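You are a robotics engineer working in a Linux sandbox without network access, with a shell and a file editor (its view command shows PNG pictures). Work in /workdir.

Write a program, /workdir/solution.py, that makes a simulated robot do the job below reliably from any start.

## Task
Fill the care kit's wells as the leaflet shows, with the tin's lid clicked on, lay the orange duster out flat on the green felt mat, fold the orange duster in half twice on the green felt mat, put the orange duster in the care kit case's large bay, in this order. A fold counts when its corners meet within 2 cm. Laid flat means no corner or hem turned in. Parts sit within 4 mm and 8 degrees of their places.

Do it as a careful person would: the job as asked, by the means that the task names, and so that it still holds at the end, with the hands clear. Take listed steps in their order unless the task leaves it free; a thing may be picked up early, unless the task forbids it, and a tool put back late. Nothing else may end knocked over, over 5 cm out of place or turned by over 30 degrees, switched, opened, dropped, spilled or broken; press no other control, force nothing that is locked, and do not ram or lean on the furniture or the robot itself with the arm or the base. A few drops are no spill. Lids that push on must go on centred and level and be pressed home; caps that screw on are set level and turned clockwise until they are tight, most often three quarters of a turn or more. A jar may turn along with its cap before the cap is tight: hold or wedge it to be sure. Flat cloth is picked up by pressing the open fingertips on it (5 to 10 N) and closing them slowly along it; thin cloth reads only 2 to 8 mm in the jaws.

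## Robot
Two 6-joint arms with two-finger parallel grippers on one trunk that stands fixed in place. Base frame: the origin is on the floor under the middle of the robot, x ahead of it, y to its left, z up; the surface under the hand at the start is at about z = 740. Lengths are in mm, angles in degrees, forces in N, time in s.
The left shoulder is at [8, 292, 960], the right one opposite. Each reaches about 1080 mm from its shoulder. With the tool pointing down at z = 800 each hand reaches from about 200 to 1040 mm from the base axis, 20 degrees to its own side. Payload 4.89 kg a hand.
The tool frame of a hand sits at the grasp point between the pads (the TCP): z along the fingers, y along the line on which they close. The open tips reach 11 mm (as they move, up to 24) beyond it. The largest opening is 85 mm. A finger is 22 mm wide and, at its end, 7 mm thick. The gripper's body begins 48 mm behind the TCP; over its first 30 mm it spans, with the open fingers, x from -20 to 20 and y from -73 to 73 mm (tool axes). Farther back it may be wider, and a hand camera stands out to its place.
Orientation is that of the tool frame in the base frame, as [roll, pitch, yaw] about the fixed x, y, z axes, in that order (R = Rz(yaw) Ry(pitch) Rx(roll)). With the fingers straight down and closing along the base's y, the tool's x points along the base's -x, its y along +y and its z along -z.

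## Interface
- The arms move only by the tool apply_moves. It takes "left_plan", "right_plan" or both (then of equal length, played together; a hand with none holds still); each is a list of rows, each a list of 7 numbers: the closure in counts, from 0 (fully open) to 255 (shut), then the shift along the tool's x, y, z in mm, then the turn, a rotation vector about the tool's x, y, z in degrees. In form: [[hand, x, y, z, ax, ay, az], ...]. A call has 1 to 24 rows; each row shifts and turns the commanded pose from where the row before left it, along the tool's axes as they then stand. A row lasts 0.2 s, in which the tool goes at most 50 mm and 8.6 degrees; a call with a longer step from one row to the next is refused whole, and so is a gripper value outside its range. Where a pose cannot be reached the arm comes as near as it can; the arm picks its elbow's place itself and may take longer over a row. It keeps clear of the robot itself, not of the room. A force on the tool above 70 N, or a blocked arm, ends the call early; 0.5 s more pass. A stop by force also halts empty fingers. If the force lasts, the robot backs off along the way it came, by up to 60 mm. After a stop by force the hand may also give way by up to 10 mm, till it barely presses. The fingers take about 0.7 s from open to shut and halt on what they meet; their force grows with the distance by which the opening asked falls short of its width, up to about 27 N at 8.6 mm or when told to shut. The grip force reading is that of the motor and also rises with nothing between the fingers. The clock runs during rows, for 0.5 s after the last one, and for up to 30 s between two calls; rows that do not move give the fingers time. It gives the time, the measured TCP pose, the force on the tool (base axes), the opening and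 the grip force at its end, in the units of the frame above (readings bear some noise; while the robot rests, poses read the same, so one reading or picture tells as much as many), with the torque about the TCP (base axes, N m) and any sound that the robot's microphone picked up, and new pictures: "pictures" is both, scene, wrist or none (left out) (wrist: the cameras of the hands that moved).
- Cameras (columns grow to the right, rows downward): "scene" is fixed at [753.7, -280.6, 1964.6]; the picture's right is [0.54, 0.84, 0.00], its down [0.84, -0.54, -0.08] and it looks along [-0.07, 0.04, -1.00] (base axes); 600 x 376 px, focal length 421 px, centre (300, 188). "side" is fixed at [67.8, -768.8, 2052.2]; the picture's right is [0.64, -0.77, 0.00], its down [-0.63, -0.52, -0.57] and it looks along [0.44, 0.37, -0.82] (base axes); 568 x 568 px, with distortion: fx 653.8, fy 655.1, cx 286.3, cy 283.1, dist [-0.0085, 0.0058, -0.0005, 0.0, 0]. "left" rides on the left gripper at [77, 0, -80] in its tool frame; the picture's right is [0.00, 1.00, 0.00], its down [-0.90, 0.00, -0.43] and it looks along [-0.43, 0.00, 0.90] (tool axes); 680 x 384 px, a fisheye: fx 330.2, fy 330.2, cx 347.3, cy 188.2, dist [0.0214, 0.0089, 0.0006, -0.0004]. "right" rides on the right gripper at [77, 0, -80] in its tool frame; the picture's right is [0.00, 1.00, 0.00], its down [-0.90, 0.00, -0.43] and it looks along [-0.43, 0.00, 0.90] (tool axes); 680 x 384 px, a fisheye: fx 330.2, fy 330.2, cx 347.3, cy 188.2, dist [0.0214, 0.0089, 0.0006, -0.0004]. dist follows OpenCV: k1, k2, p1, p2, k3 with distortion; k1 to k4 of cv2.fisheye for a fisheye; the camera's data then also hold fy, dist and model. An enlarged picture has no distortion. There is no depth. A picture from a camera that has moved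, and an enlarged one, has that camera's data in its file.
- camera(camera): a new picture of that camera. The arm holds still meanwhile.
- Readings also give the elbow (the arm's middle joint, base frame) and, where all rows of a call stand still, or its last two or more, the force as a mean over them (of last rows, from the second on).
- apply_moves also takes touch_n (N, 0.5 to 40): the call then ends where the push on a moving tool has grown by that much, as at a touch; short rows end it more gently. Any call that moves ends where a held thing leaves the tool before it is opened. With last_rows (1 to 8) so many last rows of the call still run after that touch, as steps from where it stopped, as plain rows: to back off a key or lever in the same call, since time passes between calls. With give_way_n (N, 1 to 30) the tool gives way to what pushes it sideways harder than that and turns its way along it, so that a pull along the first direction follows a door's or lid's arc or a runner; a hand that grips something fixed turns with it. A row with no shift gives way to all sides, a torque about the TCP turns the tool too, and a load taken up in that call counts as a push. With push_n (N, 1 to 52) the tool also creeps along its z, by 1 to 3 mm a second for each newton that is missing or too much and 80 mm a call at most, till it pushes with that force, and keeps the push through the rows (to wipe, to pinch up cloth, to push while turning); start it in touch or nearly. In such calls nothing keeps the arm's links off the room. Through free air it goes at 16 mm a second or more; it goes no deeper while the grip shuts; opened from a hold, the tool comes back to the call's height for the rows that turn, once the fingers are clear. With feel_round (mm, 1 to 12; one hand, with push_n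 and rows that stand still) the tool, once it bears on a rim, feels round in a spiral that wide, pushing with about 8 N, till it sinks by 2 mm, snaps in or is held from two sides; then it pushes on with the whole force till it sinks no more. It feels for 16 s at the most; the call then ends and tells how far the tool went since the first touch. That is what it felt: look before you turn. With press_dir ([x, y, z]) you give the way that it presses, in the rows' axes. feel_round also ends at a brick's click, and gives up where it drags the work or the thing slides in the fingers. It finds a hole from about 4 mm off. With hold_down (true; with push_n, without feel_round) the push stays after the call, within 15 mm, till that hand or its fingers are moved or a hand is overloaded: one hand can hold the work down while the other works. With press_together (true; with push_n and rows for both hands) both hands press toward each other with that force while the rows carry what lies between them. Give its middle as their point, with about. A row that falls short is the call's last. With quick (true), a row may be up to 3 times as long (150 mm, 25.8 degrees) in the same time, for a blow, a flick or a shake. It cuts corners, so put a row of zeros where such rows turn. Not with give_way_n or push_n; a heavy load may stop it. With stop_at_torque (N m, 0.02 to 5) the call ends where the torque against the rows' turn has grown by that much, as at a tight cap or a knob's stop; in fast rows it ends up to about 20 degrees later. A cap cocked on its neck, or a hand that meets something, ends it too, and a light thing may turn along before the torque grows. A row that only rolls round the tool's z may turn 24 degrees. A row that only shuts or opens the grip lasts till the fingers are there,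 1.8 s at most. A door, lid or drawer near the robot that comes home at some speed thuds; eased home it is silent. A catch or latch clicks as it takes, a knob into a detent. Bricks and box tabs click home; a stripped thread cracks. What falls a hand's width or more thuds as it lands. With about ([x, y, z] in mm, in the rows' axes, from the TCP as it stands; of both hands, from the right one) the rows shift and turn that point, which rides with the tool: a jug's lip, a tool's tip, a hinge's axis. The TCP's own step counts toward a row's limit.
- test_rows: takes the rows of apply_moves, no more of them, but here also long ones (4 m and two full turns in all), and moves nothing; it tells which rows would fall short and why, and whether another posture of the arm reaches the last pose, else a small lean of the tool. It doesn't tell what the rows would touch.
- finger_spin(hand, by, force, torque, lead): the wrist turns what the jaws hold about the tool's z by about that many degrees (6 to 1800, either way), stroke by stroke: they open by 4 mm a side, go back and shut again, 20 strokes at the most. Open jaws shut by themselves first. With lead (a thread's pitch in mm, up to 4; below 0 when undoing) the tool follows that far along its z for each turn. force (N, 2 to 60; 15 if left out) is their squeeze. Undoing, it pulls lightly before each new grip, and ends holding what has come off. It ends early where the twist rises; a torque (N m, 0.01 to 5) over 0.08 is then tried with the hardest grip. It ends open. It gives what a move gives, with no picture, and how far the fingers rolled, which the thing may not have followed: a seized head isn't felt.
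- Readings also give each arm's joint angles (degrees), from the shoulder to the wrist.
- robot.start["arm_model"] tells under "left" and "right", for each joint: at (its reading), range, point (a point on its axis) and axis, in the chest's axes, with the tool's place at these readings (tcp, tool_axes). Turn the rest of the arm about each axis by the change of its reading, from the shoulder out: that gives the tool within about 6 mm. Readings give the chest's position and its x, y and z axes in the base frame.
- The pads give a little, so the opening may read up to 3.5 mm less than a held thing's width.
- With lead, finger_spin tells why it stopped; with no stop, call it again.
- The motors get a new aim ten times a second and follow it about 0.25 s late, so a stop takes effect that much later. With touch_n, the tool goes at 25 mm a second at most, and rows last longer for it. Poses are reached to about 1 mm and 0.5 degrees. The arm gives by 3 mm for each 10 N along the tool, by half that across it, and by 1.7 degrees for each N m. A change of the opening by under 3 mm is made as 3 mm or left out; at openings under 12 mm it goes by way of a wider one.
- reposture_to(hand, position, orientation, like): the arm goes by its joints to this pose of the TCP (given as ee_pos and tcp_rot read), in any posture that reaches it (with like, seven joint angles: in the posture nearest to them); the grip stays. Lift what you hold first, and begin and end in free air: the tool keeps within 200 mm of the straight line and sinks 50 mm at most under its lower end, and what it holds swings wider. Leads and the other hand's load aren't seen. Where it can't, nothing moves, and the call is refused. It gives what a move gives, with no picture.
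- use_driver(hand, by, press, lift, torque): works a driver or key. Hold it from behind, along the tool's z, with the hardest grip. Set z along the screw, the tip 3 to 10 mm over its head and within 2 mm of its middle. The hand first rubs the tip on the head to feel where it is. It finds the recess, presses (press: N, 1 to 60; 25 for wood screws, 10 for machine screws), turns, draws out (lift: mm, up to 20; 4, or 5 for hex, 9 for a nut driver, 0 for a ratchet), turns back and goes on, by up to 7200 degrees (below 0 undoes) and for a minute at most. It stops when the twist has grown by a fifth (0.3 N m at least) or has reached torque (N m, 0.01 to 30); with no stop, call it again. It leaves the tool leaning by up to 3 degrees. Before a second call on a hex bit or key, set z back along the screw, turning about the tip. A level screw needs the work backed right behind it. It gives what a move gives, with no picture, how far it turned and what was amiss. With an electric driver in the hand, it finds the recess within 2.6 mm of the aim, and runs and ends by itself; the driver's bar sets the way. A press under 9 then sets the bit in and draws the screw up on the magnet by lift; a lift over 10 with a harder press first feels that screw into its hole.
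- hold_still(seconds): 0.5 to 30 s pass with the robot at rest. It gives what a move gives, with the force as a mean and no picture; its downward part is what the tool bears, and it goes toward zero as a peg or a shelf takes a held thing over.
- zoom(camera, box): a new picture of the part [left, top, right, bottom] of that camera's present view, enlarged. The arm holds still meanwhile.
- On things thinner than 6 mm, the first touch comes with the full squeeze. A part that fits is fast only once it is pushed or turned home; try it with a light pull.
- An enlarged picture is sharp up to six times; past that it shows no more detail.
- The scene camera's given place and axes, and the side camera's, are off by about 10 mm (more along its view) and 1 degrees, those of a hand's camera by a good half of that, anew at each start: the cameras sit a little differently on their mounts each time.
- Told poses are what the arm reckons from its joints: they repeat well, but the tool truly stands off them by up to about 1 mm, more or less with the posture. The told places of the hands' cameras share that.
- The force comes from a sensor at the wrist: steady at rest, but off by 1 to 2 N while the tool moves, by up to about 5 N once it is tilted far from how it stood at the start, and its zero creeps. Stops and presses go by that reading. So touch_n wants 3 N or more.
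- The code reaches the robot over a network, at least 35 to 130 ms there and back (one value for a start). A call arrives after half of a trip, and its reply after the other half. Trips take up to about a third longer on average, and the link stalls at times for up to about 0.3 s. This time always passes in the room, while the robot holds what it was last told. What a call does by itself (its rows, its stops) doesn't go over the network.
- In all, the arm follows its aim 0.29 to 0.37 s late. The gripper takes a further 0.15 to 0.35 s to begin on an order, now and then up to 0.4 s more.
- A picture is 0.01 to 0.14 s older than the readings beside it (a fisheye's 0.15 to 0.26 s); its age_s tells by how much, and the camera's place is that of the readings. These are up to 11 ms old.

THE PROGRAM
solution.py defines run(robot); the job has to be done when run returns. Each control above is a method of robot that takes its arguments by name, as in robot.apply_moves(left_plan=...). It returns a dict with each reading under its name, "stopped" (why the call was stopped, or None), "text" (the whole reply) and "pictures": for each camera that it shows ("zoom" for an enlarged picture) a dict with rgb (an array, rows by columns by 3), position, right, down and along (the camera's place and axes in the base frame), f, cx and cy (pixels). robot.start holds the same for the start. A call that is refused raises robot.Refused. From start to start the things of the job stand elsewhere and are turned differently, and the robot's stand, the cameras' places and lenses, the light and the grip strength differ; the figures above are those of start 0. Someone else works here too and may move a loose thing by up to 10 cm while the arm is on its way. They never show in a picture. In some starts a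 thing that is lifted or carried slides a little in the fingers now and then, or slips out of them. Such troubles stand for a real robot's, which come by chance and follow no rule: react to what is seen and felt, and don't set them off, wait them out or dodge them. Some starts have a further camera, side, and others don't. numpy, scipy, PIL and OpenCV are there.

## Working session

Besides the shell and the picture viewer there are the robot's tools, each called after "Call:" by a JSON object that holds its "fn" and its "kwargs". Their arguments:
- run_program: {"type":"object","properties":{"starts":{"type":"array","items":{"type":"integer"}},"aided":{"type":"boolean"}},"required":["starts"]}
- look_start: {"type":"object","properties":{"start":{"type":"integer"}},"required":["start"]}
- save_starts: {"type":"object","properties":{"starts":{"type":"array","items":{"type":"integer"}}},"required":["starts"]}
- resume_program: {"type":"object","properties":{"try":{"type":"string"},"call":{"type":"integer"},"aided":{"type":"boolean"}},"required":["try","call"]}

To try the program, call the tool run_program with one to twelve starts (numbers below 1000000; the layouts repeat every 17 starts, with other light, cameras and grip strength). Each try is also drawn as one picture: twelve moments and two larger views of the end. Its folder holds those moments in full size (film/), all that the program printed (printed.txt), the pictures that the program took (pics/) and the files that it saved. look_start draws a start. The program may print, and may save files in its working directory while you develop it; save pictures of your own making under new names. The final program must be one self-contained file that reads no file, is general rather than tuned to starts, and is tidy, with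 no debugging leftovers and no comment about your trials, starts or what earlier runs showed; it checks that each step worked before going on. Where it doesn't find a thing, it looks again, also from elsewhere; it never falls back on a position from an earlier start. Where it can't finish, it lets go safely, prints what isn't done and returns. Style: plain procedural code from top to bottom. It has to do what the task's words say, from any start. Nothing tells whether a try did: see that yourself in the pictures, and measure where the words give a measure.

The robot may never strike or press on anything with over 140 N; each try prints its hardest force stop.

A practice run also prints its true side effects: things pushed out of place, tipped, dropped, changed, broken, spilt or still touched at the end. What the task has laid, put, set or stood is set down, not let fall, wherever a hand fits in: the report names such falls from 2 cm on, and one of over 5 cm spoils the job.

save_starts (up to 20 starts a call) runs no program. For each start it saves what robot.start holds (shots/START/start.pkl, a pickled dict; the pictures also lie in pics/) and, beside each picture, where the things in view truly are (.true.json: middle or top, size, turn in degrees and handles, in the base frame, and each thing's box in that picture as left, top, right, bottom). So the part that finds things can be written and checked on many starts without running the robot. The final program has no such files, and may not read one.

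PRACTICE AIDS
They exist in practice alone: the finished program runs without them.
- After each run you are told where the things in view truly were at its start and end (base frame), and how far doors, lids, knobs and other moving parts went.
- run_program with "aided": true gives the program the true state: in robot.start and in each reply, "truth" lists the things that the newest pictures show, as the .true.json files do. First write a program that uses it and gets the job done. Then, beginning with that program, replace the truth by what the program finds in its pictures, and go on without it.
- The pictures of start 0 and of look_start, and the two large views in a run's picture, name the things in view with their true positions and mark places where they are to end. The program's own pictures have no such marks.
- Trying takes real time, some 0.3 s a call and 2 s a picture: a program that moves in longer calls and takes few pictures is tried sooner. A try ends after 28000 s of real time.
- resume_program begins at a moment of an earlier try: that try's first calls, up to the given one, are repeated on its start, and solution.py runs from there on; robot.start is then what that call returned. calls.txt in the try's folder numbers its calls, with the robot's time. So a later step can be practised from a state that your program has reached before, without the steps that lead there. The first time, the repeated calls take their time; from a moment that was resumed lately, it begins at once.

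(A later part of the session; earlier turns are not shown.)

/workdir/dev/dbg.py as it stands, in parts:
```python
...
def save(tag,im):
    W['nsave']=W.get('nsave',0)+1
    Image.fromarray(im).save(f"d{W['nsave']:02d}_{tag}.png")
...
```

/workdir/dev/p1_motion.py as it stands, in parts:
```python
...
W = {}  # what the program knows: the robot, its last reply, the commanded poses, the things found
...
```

```bash
cd /workdir; cat dev/p2_camera.py; cat dev/dbg.py; cat dev/x6.py; cat dev/xc.py
```

```text
# ---------------------------------------------------------------- cameras

CAMERA_PLACE = vec(77, 0, -80)
CAMERA_AXES = np.array([[0, -0.903, -0.43], [1, 0, 0], [0, -0.43, 0.903]])


def take(camera, box=None):
    """A new picture, or an enlarged part of the camera's view."""
    if box is None:
        picture = W["robot"].camera(camera=camera)["pictures"][camera]
    else:
        picture = W["robot"].zoom(camera=camera, box=[int(round(side)) for side in box])["pictures"]["zoom"]
    return dict(picture, camera=camera, gap=gap(camera) if camera in HANDS else None)


def frame(picture, mount=None):
    """The camera's place and axes (as columns), corrected by what is known of its mount."""
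    if mount is None:
        mount = W["mount"].get(picture["camera"], np.zeros(6))
    axes = np.column_stack([picture["right"], picture["down"], picture["along"]])
    return picture["position"] + axes @ mount[:3], axes @ Rotation.from_rotvec(mount[3:], degrees=True).as_matrix()


def lens(picture, radius):
    """Distorted radius for a ray's angle off the axis (fisheye) or its tangent (other lenses)."""
    k = picture.get("dist")
    if k is None:
        return radius
    r2 = radius * radius
    if picture["model"] == "fisheye":
        return radius * (1 + r2 * (k[0] + r2 * (k[1] + r2 * (k[2] + r2 * k[3]))))
    return radius * (1 + r2 * (k[0] + r2 * (k[1] + r2 * k[4])))


def project(picture, points, mount=None):
    """Pixel positions of points given in the base frame."""
    place, axes = frame(picture, mount)
    local = (np.asarray(points, float) - place) @ axes
    across = np.maximum(np.hypot(local[..., 0], local[..., 1]), 1e-9)
    if picture.get("model") == "fisheye":
        radius = np.arctan2(across, local[..., 2])
    else:
        radius = np.minimum(across / np.maximum(local[..., 2], 1e-3), 3.0)
    scale = lens(picture, radius) / across
    return np.stack([picture["cx"] + picture["f"] * scale * local[..., 0],
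                     picture["cy"] + picture.get("fy", picture["f"]) * scale * local[..., 1]], -1)


def rays(picture, pixels):
    """The camera's place and the unit directions in which it sees these pixels."""
    place, axes = frame(picture)
    pixels = np.asarray(pixels, float)
    x = (pixels[..., 0] - picture["cx"]) / picture["f"]
    y = (pixels[..., 1] - picture["cy"]) / picture.get("fy", picture["f"])
    seen = np.maximum(np.hypot(x, y), 1e-9)
    radius = seen.copy()
    for _ in range(6):
        radius = radius * seen / lens(picture, radius)
    angle = radius if picture.get("model") == "fisheye" else np.arctan(radius)
    local = np.stack([np.sin(angle) * x / seen, np.sin(angle) * y / seen, np.cos(angle)], -1)
    return place, local @ axes.T


def on_level(picture, pixels, z):
    place, directions = rays(picture, pixels)
    return place + directions * ((z - place[2]) / np.minimum(directions[..., 2:], -1e-3))


def grid(centre, half, cell):
    """Level points around the centre; rows run along x and columns along y."""
    half = np.broadcast_to(half, 2)
    x, y = (np.arange(-h, h + cell / 2, cell) for h in half)
    return np.stack(np.broadcast_arrays(centre[0] + x[:, None], centre[1] + y[None, :], centre[2]), -1)


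def sample(image, pixels):
    """The image's values at any array of pixel positions."""
    flat = pixels.reshape(-1, 2).astype(np.float32)
    table = np.vstack([flat, np.zeros((-len(flat) % 256, 2), np.float32)]).reshape(-1, 256, 2)
    values = cv2.remap(image, table, None, cv2.INTER_LINEAR, borderMode=cv2.BORDER_REPLICATE)
    return values.reshape(-1, *image.shape[2:])[:len(flat)].reshape(*pixels.shape[:-1], *image.shape[2:])


def in_view(picture, pixels):
    """Which pixels lie in the picture and clear of the hand's own fingers."""
    rows, columns = picture["rgb"].shape[:2]
    u, v = pixels[..., 0], pixels[..., 1]
    inside = (u > 2) & (u < columns - 3) & (v > 2) & (v < rows - 3)
    if picture.get("model") != "fisheye":
        return inside
    if "fingers" not in picture:
        picture["fingers"] = finger_mask(picture)
    return inside & (sample(picture["fingers"], pixels) == 0)


def finger_mask(picture):
    """The part of a hand's picture that its fingers and the lens's rim may cover."""
    rows, columns = picture["rgb"].shape[:2]
    mask = np.zeros((rows, columns), np.uint8)
    place, axes = frame(picture, np.zeros(6))
    tool = axes @ CAMERA_AXES.T
    tcp = place - tool @ CAMERA_PLACE
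    inner, tip = picture["gap"] / 2, tip_length(picture["gap"])
    for side in (-1, 1):
        for (y0, y1), (z0, z1), x in (((inner, inner + 8), (tip, tip - 40), 11),
                                      ((inner + 6, inner + 14), (tip - 18, tip - 45), 11),
                                      ((inner + 4, max(inner + 32, 55)), (tip - 44, -70), 19)):
            block = [(a, side * b, c) for a in (-x, x) for b in (y0, y1) for c in (z0, z1)]
            outline = cv2.convexHull(project(picture, tcp + np.array(block) @ tool.T).astype(np.int32))
            cv2.fillConvexPoly(mask, outline, 255)
    mask[rows - 8:] = 255
    v, u = np.mgrid[:rows, :columns]
    mask[np.hypot(u - picture["cx"], v - picture["cy"]) > 1.08 * picture["f"]] = 255
    return cv2.dilate(mask, np.ones((7, 7) if picture["camera"] in W["mount"] else (41, 41), np.uint8))


# ---- debug helpers
import time, pickle, json
from PIL import Image
T0=time.time()
LOG=open('log.txt','w')
def log(*a): print(*a,file=LOG,flush=True)
class Spy:
    def __init__(s,robot): s.r=robot; s.start=robot.start; s.Refused=robot.Refused; s.n=0; keep(robot.start)
    def __getattr__(s,name):
        f=getattr(s.r,name)
        def g(**k):
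            r=f(**k); s.n+=1; keep(r); return r
        return g
def truth(name): return W['truth'][name]
def keep(r):
    for t in r.get('truth') or []: W.setdefault('truth',{})[t['name']]=t
def dbegin(robot):
    if 'arm_model' not in robot.start: robot.start['arm_model']=pickle.load(open('/workdir/shots/0/start.pkl','rb'))['arm_model']
    begin(Spy(robot))
    W['wide']={c:dict(p,camera=c) for c,p in robot.start['pictures'].items() if c not in HANDS and c!='zoom'}
    if 'scene' not in W['wide']: W['wide']['scene']=take('scene')
    if 'side' not in W['wide']: W['wide']['side']=take('side')
def save(tag,im):
    W['nsave']=W.get('nsave',0)+1
    Image.fromarray(im).save(f"d{W['nsave']:02d}_{tag}.png")
def enlarge(camera, centre, half):
    whole = W["wide"][camera]
    pixels = project(whole, grid(centre, half, 2 * half).reshape(-1, 3))
    rows, columns = whole["rgb"].shape[:2]
    low, high = np.maximum(pixels.min(0), 0), np.minimum(pixels.max(0), (columns, rows))
    return take(camera, [*low, *high])
def snap(cam,tag,box=None):
    p=take(cam,box); save(tag,p['rgb']); return p
def topview(tag,cam='scene',half=260):
    c=np.array(truth('green felt mat')['top'])
    p=enlarge(cam,c,half)
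    if cam!='scene': save(tag,p['rgb']); return p
    im=sample(p['rgb'],project(p,grid(c,half,1.25)))[::-1,::-1].copy()
    t=truth('orange duster')
    for i,k in enumerate(t['own_corners']):
        q=on_level(p,project(p,k),c[2])
        u,v=(half-(q[1]-c[1]))/1.25,(half-(q[0]-c[0]))/1.25
        cv2.putText(im,str(i),(int(u)-4,int(v)+4),0,0.4,(0,0,255),1)
    save(tag,im); return p
def st(tag=''):
    r=W['reply']
    log(f"[{time.time()-T0:.0f}s/{r['clock']} #{W['robot'].n}] {tag}", (r['stopped'] or '')[:60], *[f"{h[0]}: {np.round(pose(h)[0],1)} gap {gap(h)} F {force(h)}" for h in HANDS])
def cl(tag=''):
    t=truth('orange duster'); c=np.array(t['own_corners'])
    log('   cloth',tag,c.astype(int).tolist(),'open',t['lies_open'],'top',t['top_z'],'sides',np.round(np.linalg.norm(c-np.roll(c,-1,0),axis=1)))
    return c
SIDE={'left':1,'right':-1}
def run(robot):
    dbegin(robot); m=np.array(truth('green felt mat')['top']); D=[]
    def shot(h,tag,p,yaw,pitch=0):
        r=go(h,p,yaw,pitch,rest=2)
        if r: log(tag,r)
        q=take(h); q['tag']=tag; q['pose']=pose(h); D.append(q)
    def park(h): go(h,vec(min(m[0]-150,600),m[1]+SIDE[h]*430,1000),0)
    park('left')
    for h in ('right','left'):
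        s=SIDE[h]
        shot(h,'cal',vec(m[0]-40,m[1]+s*20,1080),0)
        shot(h,'cal',vec(m[0]-60,m[1]+s*110,960),s*80)
        shot(h,'cal',vec(m[0]-110,m[1]+s*120,900),0)
        shot(h,'cal',vec(m[0]-60,m[1]+s*110,960),-s*80)
        if h=='right':
            t=truth('care kit case'); c=np.array(t['centre']); b=np.array(truth("care kit case's large bay")['top'])
            w=c-unit(at_height(b-c,0))*85
            shot(h,'case',at_height(c,1020),0)
            for k in (0,90,180):
                shot(h,'case',at_height(w,870),wrap(t['yaw'],90)-90+k)
            park(h)
    shot('left','parts',vec(m[0]-60,m[1]+330,1080),0)
    shot('left','parts',vec(m[0]-100,m[1]+200,1000),0)
    shot('left','parts',vec(m[0]-100,m[1]+450,1000),0)
    for n in ('beeswax tin','beeswax tin lid','buffing brush','edge slicker','suede eraser','wool dauber','leather dye bottle','leather oil bottle'):
        t=truth(n); y=t['yaw']+(90 if n=='suede eraser' else 0)
        shot('left',n,at_height(t['centre'],865),wrap(y,180) if t['size'][0]!=t['size'][1] else 0)
    pickle.dump((D,W['truth'],robot.start),open('data.pkl','wb'))
SIDE={'left':1,'right':-1}
def mat(): return np.array(truth('green felt mat')['top'])
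def pinch(h,p,yaw,opening=45,push=7,z=744,tag='pinch',near=None):
    W['grip'][h]=counts(opening)
    if near is None: near=azimuth(h,p)-SIDE[h]*45
    yaw=near+wrap(yaw-near,180)
    low=at_height(p,z+tip_length(opening)+8); R=reaching(h,low,yaw)
    high=at_height(p,840)
    glide({h:[(high,reaching(h,high,yaw)),(low,R)]})
    move(h,at_height(p,z+tip_length(opening)-8),step=4,touch_n=4)
    rows=[[counts(o),0,0,0,0,0,0] for o in [opening,*np.linspace(opening,14,5)[1:],0]]
    W['reply']=W['robot'].apply_moves(**{h+'_plan':rows},push_n=push)
    W['grip'][h]=255; W['aim'][h]=pose(h); st(tag)
def park(h):
    m=mat(); go(h,vec(min(m[0]-150,600),m[1]+SIDE[h]*400,1000),0)
def letgo(h):
    set_jaws(h,45); shift(h,UP*70)
def corners():
    take('scene'); return cl()
def stretch(mid,z):
    pl,pr=pose('left')[0],pose('right')[0]
    d=np.linalg.norm((pl-pr)[:2]); d=max(170,min(d,290)-30)
    ways={h:[] for h in HANDS}
    b=bearing(pl-pr)
    for h in HANDS:
        p=at_height((pl+pr)/2,z-120)+heading(b)*SIDE[h]*d/2
        ways[h].append((p,reaching(h,p,yaw_of(h))))
        p=at_height(mid,z)+vec(0,SIDE[h]*d/2,0)
        y=yaw_of(h)+90-b
        ways[h].append((p,reaching(h,p,y)))
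    glide(ways,step=40); st('raised')
    glide({h:[(W['aim'][h][0]+vec(0,SIDE[h]*(345-d)/2,0),W['aim'][h][1])] for h in HANDS},step=4,touch_n=3.5); st('stretched')
    d=np.linalg.norm(pose('left')[0]-pose('right')[0]); log('span',d)
    return d
def lay2(x0,x1,y,d,hang,tag):
    ways={h:[] for h in HANDS}
    for h in HANDS:
        for x,z in ((x0,742+hang+30),(x0+(x1-x0)*0.5,742+hang*0.45+30),(x1,772)):
            p=vec(x,y+SIDE[h]*(d/2-3),z); ways[h].append((p,reaching(h,p,yaw_of(h))))
    glide({h:ways[h][:1] for h in HANDS},rest=2); topview(tag+'hang','side'); cl('hang')
    glide({h:ways[h][1:] for h in HANDS},step=30); st(tag)
def jawrows(hands,ops,keep,push=None):
    """keep[h]: direction (base) from the tool's middle to the finger that stays put"""
    plans={}
    for h in hands:
        R=W['aim'][h][1]; rows=[]
        for a,b in zip(ops[:-1],ops[1:]):
            d=keep[h]*(a-b)/2
            rows.append([counts(b),*(R.T@d).tolist(),0,0,0]); W['aim'][h]=(W['aim'][h][0]+d,R)
        plans[h+'_plan']=rows; W['grip'][h]=counts(ops[-1])
    W['reply']=W['robot'].apply_moves(**plans,**({'push_n':push} if push else {}))
    if push:
        for h in hands: W['aim'][h]=pose(h)
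def hempinch(spots,yaw,keep,opening=45,z=744,push=7):
    for h in spots: W['grip'][h]=counts(opening)
    ways={}
    for h,p in spots.items():
        low=at_height(p,z+tip_length(opening)+8); high=at_height(p,840)
        ways[h]=[(high,reaching(h,high,yaw)),(low,reaching(h,low,yaw))]
    glide(ways)
    for h,p in spots.items(): move(h,at_height(p,z+tip_length(opening)-8),step=4,touch_n=4)
    jawrows(list(spots),[opening,opening,*np.linspace(opening,14,5)[1:],0],keep,push); st('hempinch')
def both(mid,d,yaw=0,pitch=0):
    return {h:(mid+heading(yaw+90)*SIDE[h]*d/2,reaching(h,mid+heading(yaw+90)*SIDE[h]*d/2,yaw,pitch)) for h in HANDS}
def glide2(steps,**k):
    return glide({h:[s[h] for s in steps] for h in HANDS},**k)
def nearpinch():
    c=corners(); i=np.argsort(c[:,0])[:2]; l,r=sorted(c[i],key=lambda p:-p[1])
    t=unit(at_height(l-r,0)); n=np.cross(t,UP); yaw=bearing(n)
    hempinch({'left':l-t*32+n*7,'right':r+t*32+n*7},yaw,{'left':-t,'right':t})
    save('held',np.hstack([take(h)['rgb'][40:330,180:520] for h in HANDS]))
    return c,l,r,yaw
def release2(yaw=0,push=None):
    t=heading(yaw+90)
    jawrows(HANDS,[0,15,30,45],{'left':-t,'right':t},push); st('open')
    save('open',np.hstack([take(h)['rgb'][40:330,180:520] for h in HANDS]))
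    glide({h:[(W['aim'][h][0]+UP*70,W['aim'][h][1])] for h in HANDS})
    m=mat(); glide2([both(vec(m[0]-170,m[1],950),500),both(vec(m[0]-170,m[1],1000),800)])
```

```bash
cd /workdir; cat > dev/off.py <<'E'
import sys,pickle,glob,json
exec(open('/workdir/dev/p1_motion.py').read()); exec(open('/workdir/dev/p2_camera.py').read())
from PIL import Image
W['mount']={}
STARTS=[17,2,3,4,5,8,9,11,12,13,14,24]
def load(s): return pickle.load(open(f'/workdir/runs/009_start{s}/data.pkl','rb'))
def montage(ims,cols,out,scale=1):
    h=max(i.shape[0] for i in ims); w=max(i.shape[1] for i in ims)
    rows=-(-len(ims)//cols); M=np.zeros((rows*h,cols*w,3),np.uint8)
    for k,i in enumerate(ims):
        if i.ndim==2: i=np.dstack([i]*3)
        M[k//cols*h:k//cols*h+i.shape[0],k%cols*w:k%cols*w+i.shape[1]]=i
    if scale!=1: M=cv2.resize(M,None,fx=scale,fy=scale,interpolation=cv2.INTER_AREA if scale<1 else cv2.INTER_CUBIC)
    Image.fromarray(M).save('/workdir/pics/'+out)
E
python3 - <<'E'
exec(open('/workdir/dev/off.py').read())
D,T,S=load(17)
for n,t in T.items(): print(n,{k:v for k,v in t.items() if k not in('name','box','boxes')})
print([d['tag'] for d in D])
montage([d['rgb'] for d in D[:15]],3,'a.png',0.8)
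E
```

```text
care kit case {'centre': [669.0, -566.0, 753.0], 'size': [190.0, 338.0, 26.0], 'yaw': -158.0, 'tilt': 0, 'foot_top_z': [740.0, 766.0]}
beeswax tin {'centre': [591.0, 77.0, 755.0], 'size': [52.0, 52.0, 30.0], 'yaw': -142.0, 'tilt': 0, 'foot_top_z': [740.0, 770.0]}
buffing brush {'centre': [717.0, 266.0, 755.0], 'size': [80.0, 31.0, 31.0], 'yaw': 78.0, 'tilt': 0, 'foot_top_z': [740.0, 771.0]}
leather oil bottle {'centre': [770.0, 163.0, 778.0], 'size': [32.0, 32.0, 76.0], 'yaw': 174.0, 'tilt': 0, 'foot_top_z': [740.0, 816.0]}
leather dye bottle {'centre': [726.0, 36.0, 774.0], 'size': [27.0, 27.0, 68.0], 'yaw': 170.0, 'tilt': 0, 'foot_top_z': [740.0, 808.0]}
wool dauber {'centre': [523.0, 41.0, 766.0], 'size': [29.0, 29.0, 52.0], 'yaw': -99.0, 'tilt': 0, 'foot_top_z': [740.0, 792.0]}
edge slicker {'centre': [587.0, 217.0, 754.0], 'size': [84.0, 22.0, 28.0], 'yaw': 8.0, 'tilt': 0, 'foot_top_z': [740.0, 768.0]}
suede eraser {'centre': [699.0, 135.0, 757.0], 'size': [18.0, 38.0, 34.0], 'yaw': -40.0, 'tilt': 0, 'foot_top_z': [740.0, 774.0]}
beeswax tin lid {'centre': [600.0, 360.0, 744.0], 'size': [52.0, 52.0, 9.0], 'yaw': -20.0, 'tilt': 0, 'foot_top_z': [740.0, 749.0]}
orange duster {'centre': [583.0, -67.0, 758.0], 'corners': [[488.0, -50.0, 741.0], [631.0, -147.0, 757.0], [666.0, -10.0, 760.0], [502.0, 25.0, 749.0]], 'top_z': 802.0, 'own_corners': [[502.0, 25.0, 749.0], [565.0, -71.0, 744.0], [556.0, -124.0, 743.0], [638.0, 13.0, 742.0]], 'lies_open': 0.27}
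green felt mat {'top': [720.0, -180.0, 742.0], 'size': [360.0, 360.0], 'yaw': -90.0}
care kit case's large bay {'top': [698.0, -638.0, 746.0], 'size': [174.0, 166.0], 'yaw': -158.0}
kit leaflet {'centre': [909.0, 240.0, 873.0], 'size': [420.0, 193.0, 265.0], 'yaw': -90.0, 'tilt': 0, 'foot_top_z': [740.0, 1005.0]}
['cal', 'cal', 'cal', 'cal', 'case', 'case', 'case', 'case', 'cal', 'cal', 'cal', 'cal', 'parts', 'parts', 'parts', 'beeswax tin', 'beeswax tin lid', 'buffing brush', 'edge slicker', 'suede eraser', 'wool dauber', 'leather dye bottle', 'leather oil bottle']
```

View /workdir/pics/a.png

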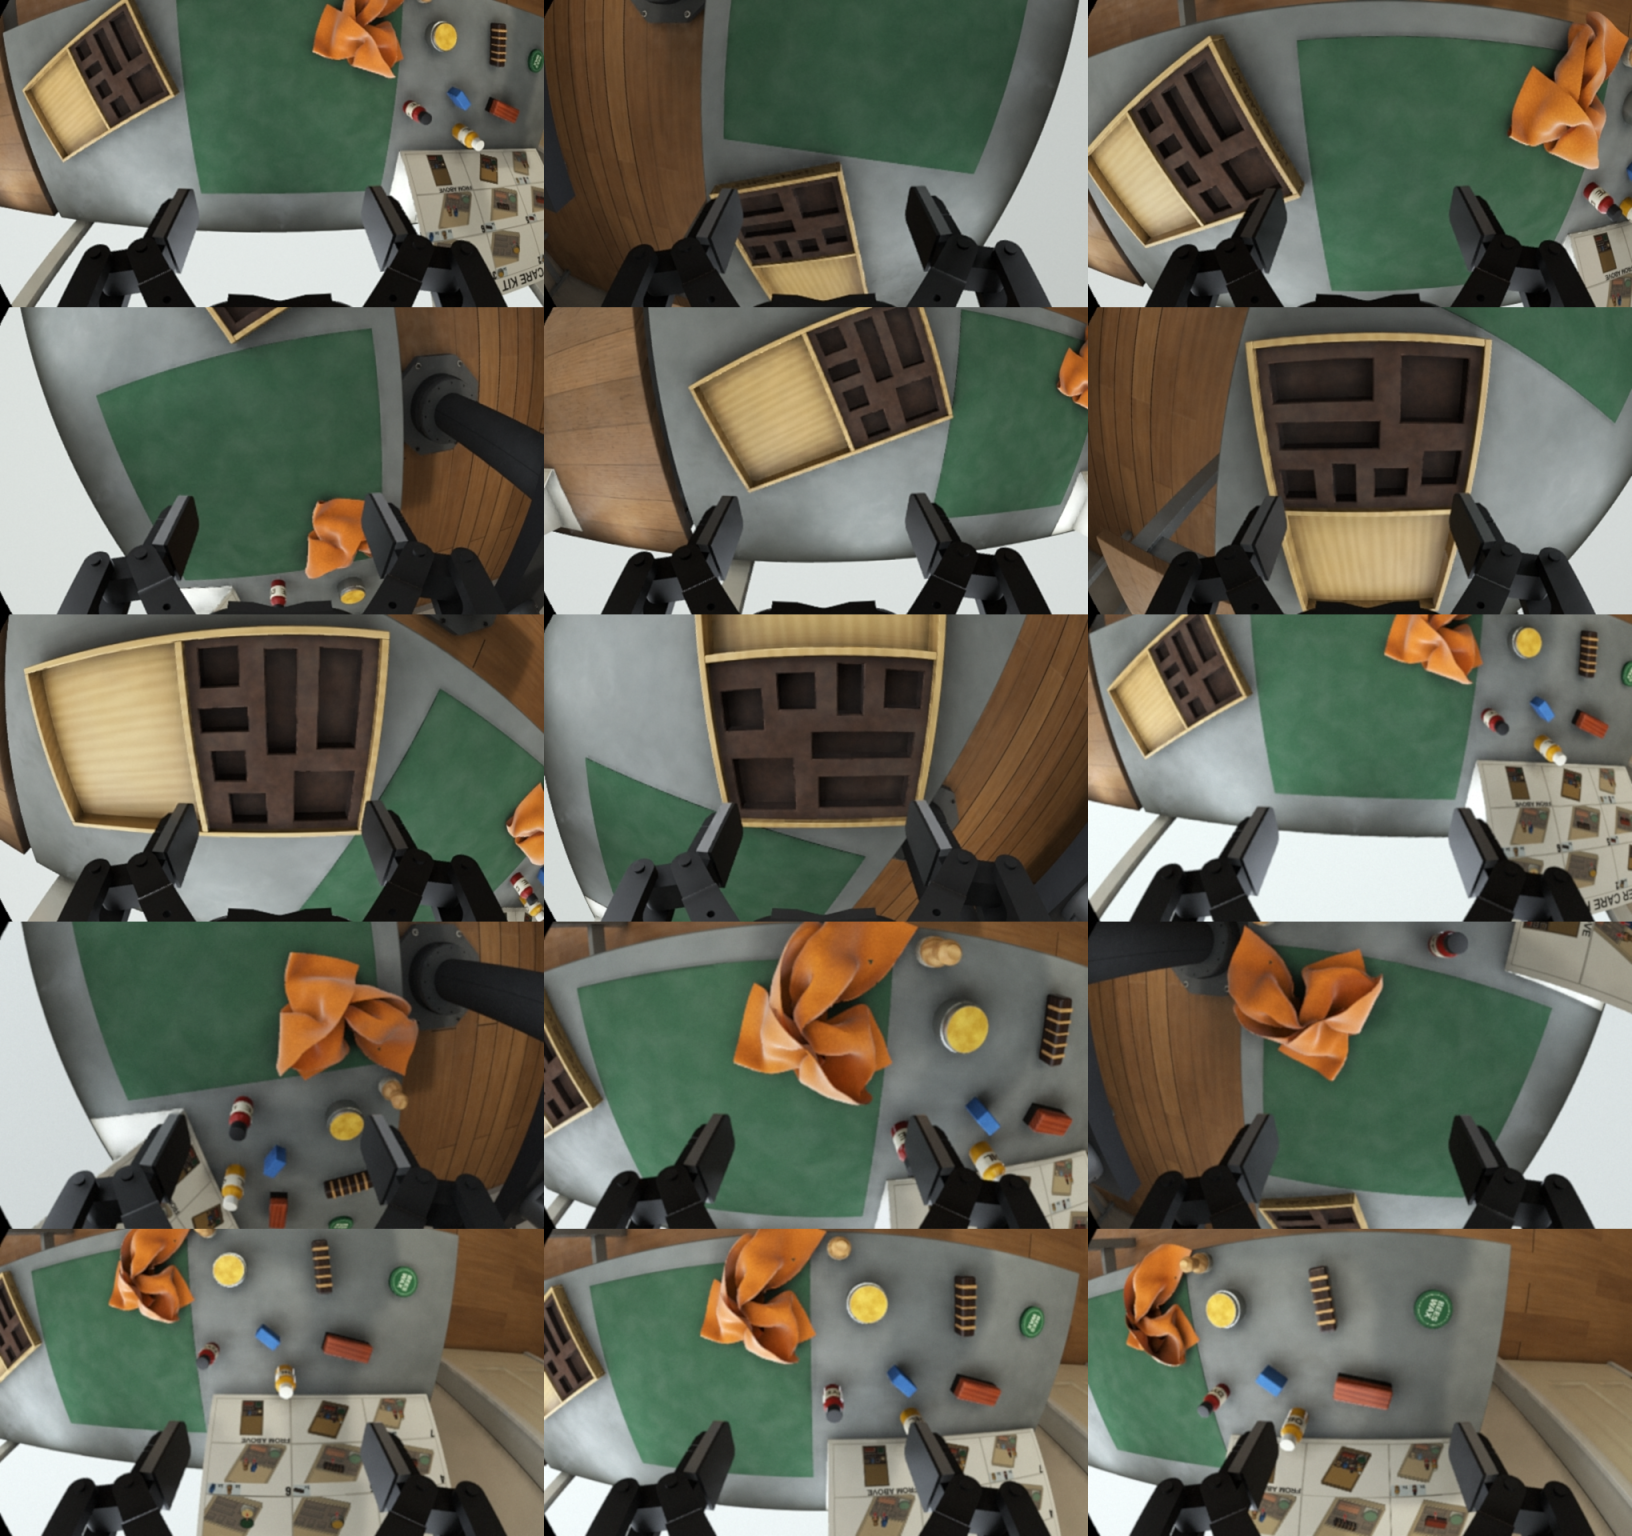

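```bash
cd /workdir; python3 - <<'E'
exec(open('/workdir/dev/off.py').read())
for s in range(17):
    T={}
    for f in glob.glob(f'shots/{s}/pics/*.true.json'):
        j=json.load(open(f))
        for t in (j if isinstance(j,list) else j.get('things',j)): T[t['name']]=t
    m=T['green felt mat']['top']; L=T.get('kit leaflet'); c=T['care kit case']
    print(s,m[:2],L and (np.array(L['centre'][:2])-m[:2],L['yaw']), 'case',c['centre'],c['yaw'])
    print('    ',' '.join(f"{n.split()[-1] if 'bottle' not in n else n.split()[1]}({int(t['centre'][0]-m[0])},{int(t['centre'][1]-m[1])})" for n,t in T.items() if n.split()[0] in('beeswax','buffing','edge','suede','wool','leather','orange')))
D,T,S=load(17)
montage([d['rgb'] for d in D[15:]],3,'a.png',0.8)
E
```

```text
0 [720.0, -180.0] (array([189., 420.]), -90.0) case [669.0, -566.0, 753.0] -158.0
     tin(-129,257) brush(-3,446) oil(50,343) dye(6,216) dauber(-197,221) slicker(-133,397) eraser(-21,314) lid(-120,539) duster(-137,113)
1 [520.0, 20.0] (array([189., 420.]), -90.0) case [504.0, -375.0, 753.0] -80.0
     tin(-168,287) brush(32,378) oil(-97,450) dye(-64,376) dauber(31,490) slicker(-92,280) eraser(-3,266) lid(-131,377) duster(-70,60)
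2 [720.0, -130.0] None case [733.0, -458.0, 753.0] 100.0
     tin(4,226) brush(-54,549) oil(-145,209) dye(11,346) dauber(-52,297) slicker(-174,501) eraser(-84,393) lid(-140,314) duster(-87,154)
3 [720.0, -230.0] (array([189., 420.]), -90.0) case [646.0, -544.0, 754.0] 16.0
     tin(-62,243) brush(-143,254) oil(51,196) dye(-86,311) dauber(2,421) slicker(-107,396) eraser(45,325) lid(-174,394) duster(-162,120)
4 [870.0, -180.0] None case [861.0, -544.0, 754.0] -34.0
     tin(-25,554) brush(-42,279) oil(-105,334) dye(6,334) dauber(-198,400) slicker(11,424) eraser(-125,261) lid(-111,192) duster(-120,132)
5 [770.0, -80.0] (array([179., 422.]), -89.0) case [744.0, -432.0, 754.0] 19.0
     tin(2,217) brush(-83,290) oil(-179,279) dye(-179,344) dauber(-199,189) slicker(-38,475) eraser(-119,470) lid(-95,385) duster(-112,170)
6 [670.0, -30.0] (array([187., 412.]), -90.0) case [666.0, -409.0, 753.0] 151.0
     tin(-177,244) brush(-96,516) oil(-144,420) dye(49,230) dauber(10,522) slicker(-46,425) eraser(19,312) lid(-54,231) duster(-116,87)
7 [820.0, -80.0] (array([189., 420.]), -90.0) case [873.0, -459.0, 753.0] -56.0
     tin(35,413) brush(-178,521) oil(9,303) dye(-84,310) dauber(-68,216) slicker(-84,502) eraser(-134,387) lid(22,224) duster(-74,145)
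8 [770.0, -30.0] None case [728.0, -357.0, 754.0] -17.0
     tin(15,233) brush(-42,409) oil(6,322) dye(-193,243) dauber(-194,97) slicker(23,476) eraser(-125,239) lid(-123,311) duster(-125,133)
9 [770.0, -180.0] None case [757.0, -596.0, 753.0] -136.0
     tin(-198,6) brush(-108,353) oil(-33,273) dye(54,234) dauber(-163,443) slicker(-5,385) eraser(-112,230) lid(-212,138) duster(-129,179)
10 [770.0, -130.0] None case [774.0, -441.0, 754.0] -133.0
     tin(-132,247) brush(-132,386) oil(-19,297) dye(-182,451) dauber(12,225) slicker(4,506) eraser(11,380) lid(-107,498) duster(-64,113)
11 [670.0, -180.0] (array([196., 415.]), -90.0) case [706.0, -508.0, 753.0] -85.0
     tin(-114,279) brush(-51,376) oil(58,334) dye(-148,381) dauber(18,195) slicker(20,421) eraser(21,250) lid(-112,542) duster(-58,116)
12 [770.0, -30.0] (array([189., 420.]), -90.0) case [838.0, -380.0, 753.0] -68.0
     tin(-193,39) brush(-71,420) oil(-15,321) dye(39,401) dauber(-99,243) slicker(46,491) eraser(-150,407) lid(-174,281) duster(-166,135)
13 [870.0, -30.0] None case [843.0, -383.0, 754.0] 20.0
     tin(-143,309) brush(-13,426) oil(-180,233) dye(-55,271) dauber(-80,215) slicker(36,523) eraser(-56,321) lid(28,257) duster(-87,76)
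14 [720.0, -180.0] None case [753.0, -529.0, 753.0] -105.0
     tin(-199,105) brush(-51,311) oil(38,269) dye(46,413) dauber(-102,222) slicker(-49,454) eraser(-128,286) lid(-158,364) duster(-121,164)
15 [670.0, -80.0] (array([189., 420.]), -90.0) case [698.0, -498.0, 753.0] 117.0
     tin(-162,252) brush(-10,485) oil(-150,484) dye(-56,275) dauber(-140,342) slicker(-67,393) eraser(29,331) lid(-154,419) duster(-64,111)
16 [720.0, -180.0] (array([189., 420.]), -90.0) case [715.0, -436.0, 754.0] -79.0
     tin(-171,235) brush(25,301) oil(-38,540) dye(-168,411) dauber(-71,471) slicker(-41,397) eraser(-140,468) lid(-45,314) duster(-100,107)
```

View /workdir/pics/a.png

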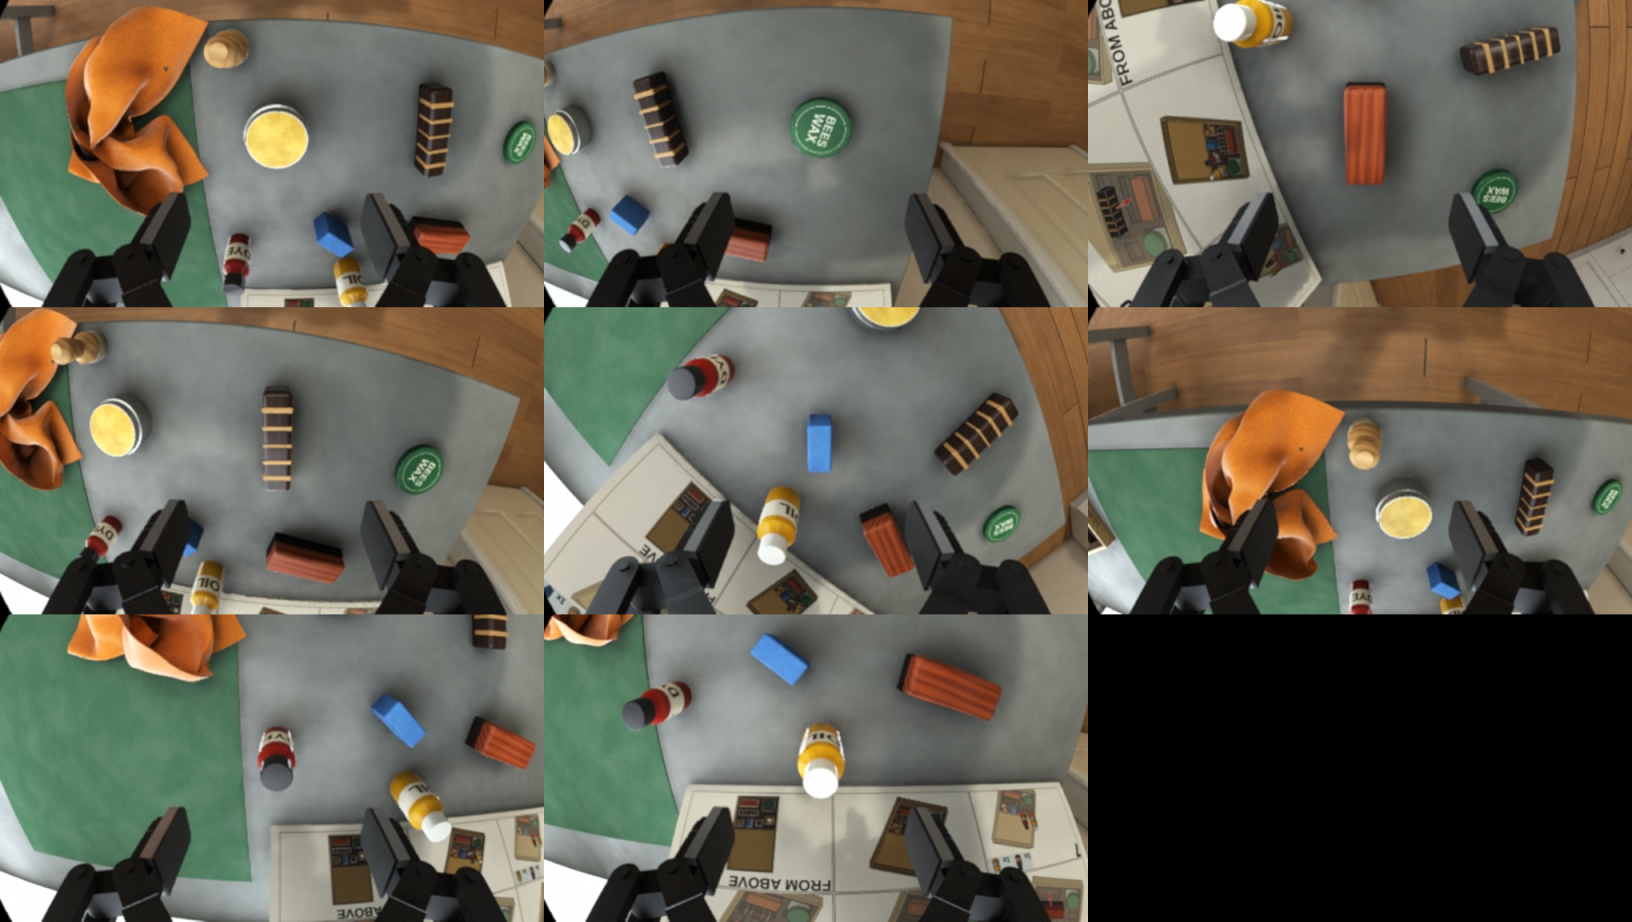

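```bash
cd /workdir; python3 - <<'E'
exec(open('/workdir/dev/off.py').read())
ims=[]
for s in STARTS:
    D,T,S=load(s)
    ims.append(D[13]['rgb'])
montage(ims,3,'a.png',0.85)
ims=[]
for s in STARTS:
    D,T,S=load(s)
    ims.append(D[5]['rgb'])
montage(ims,3,'b.png',0.8)
E
```

```text
(no output)
```

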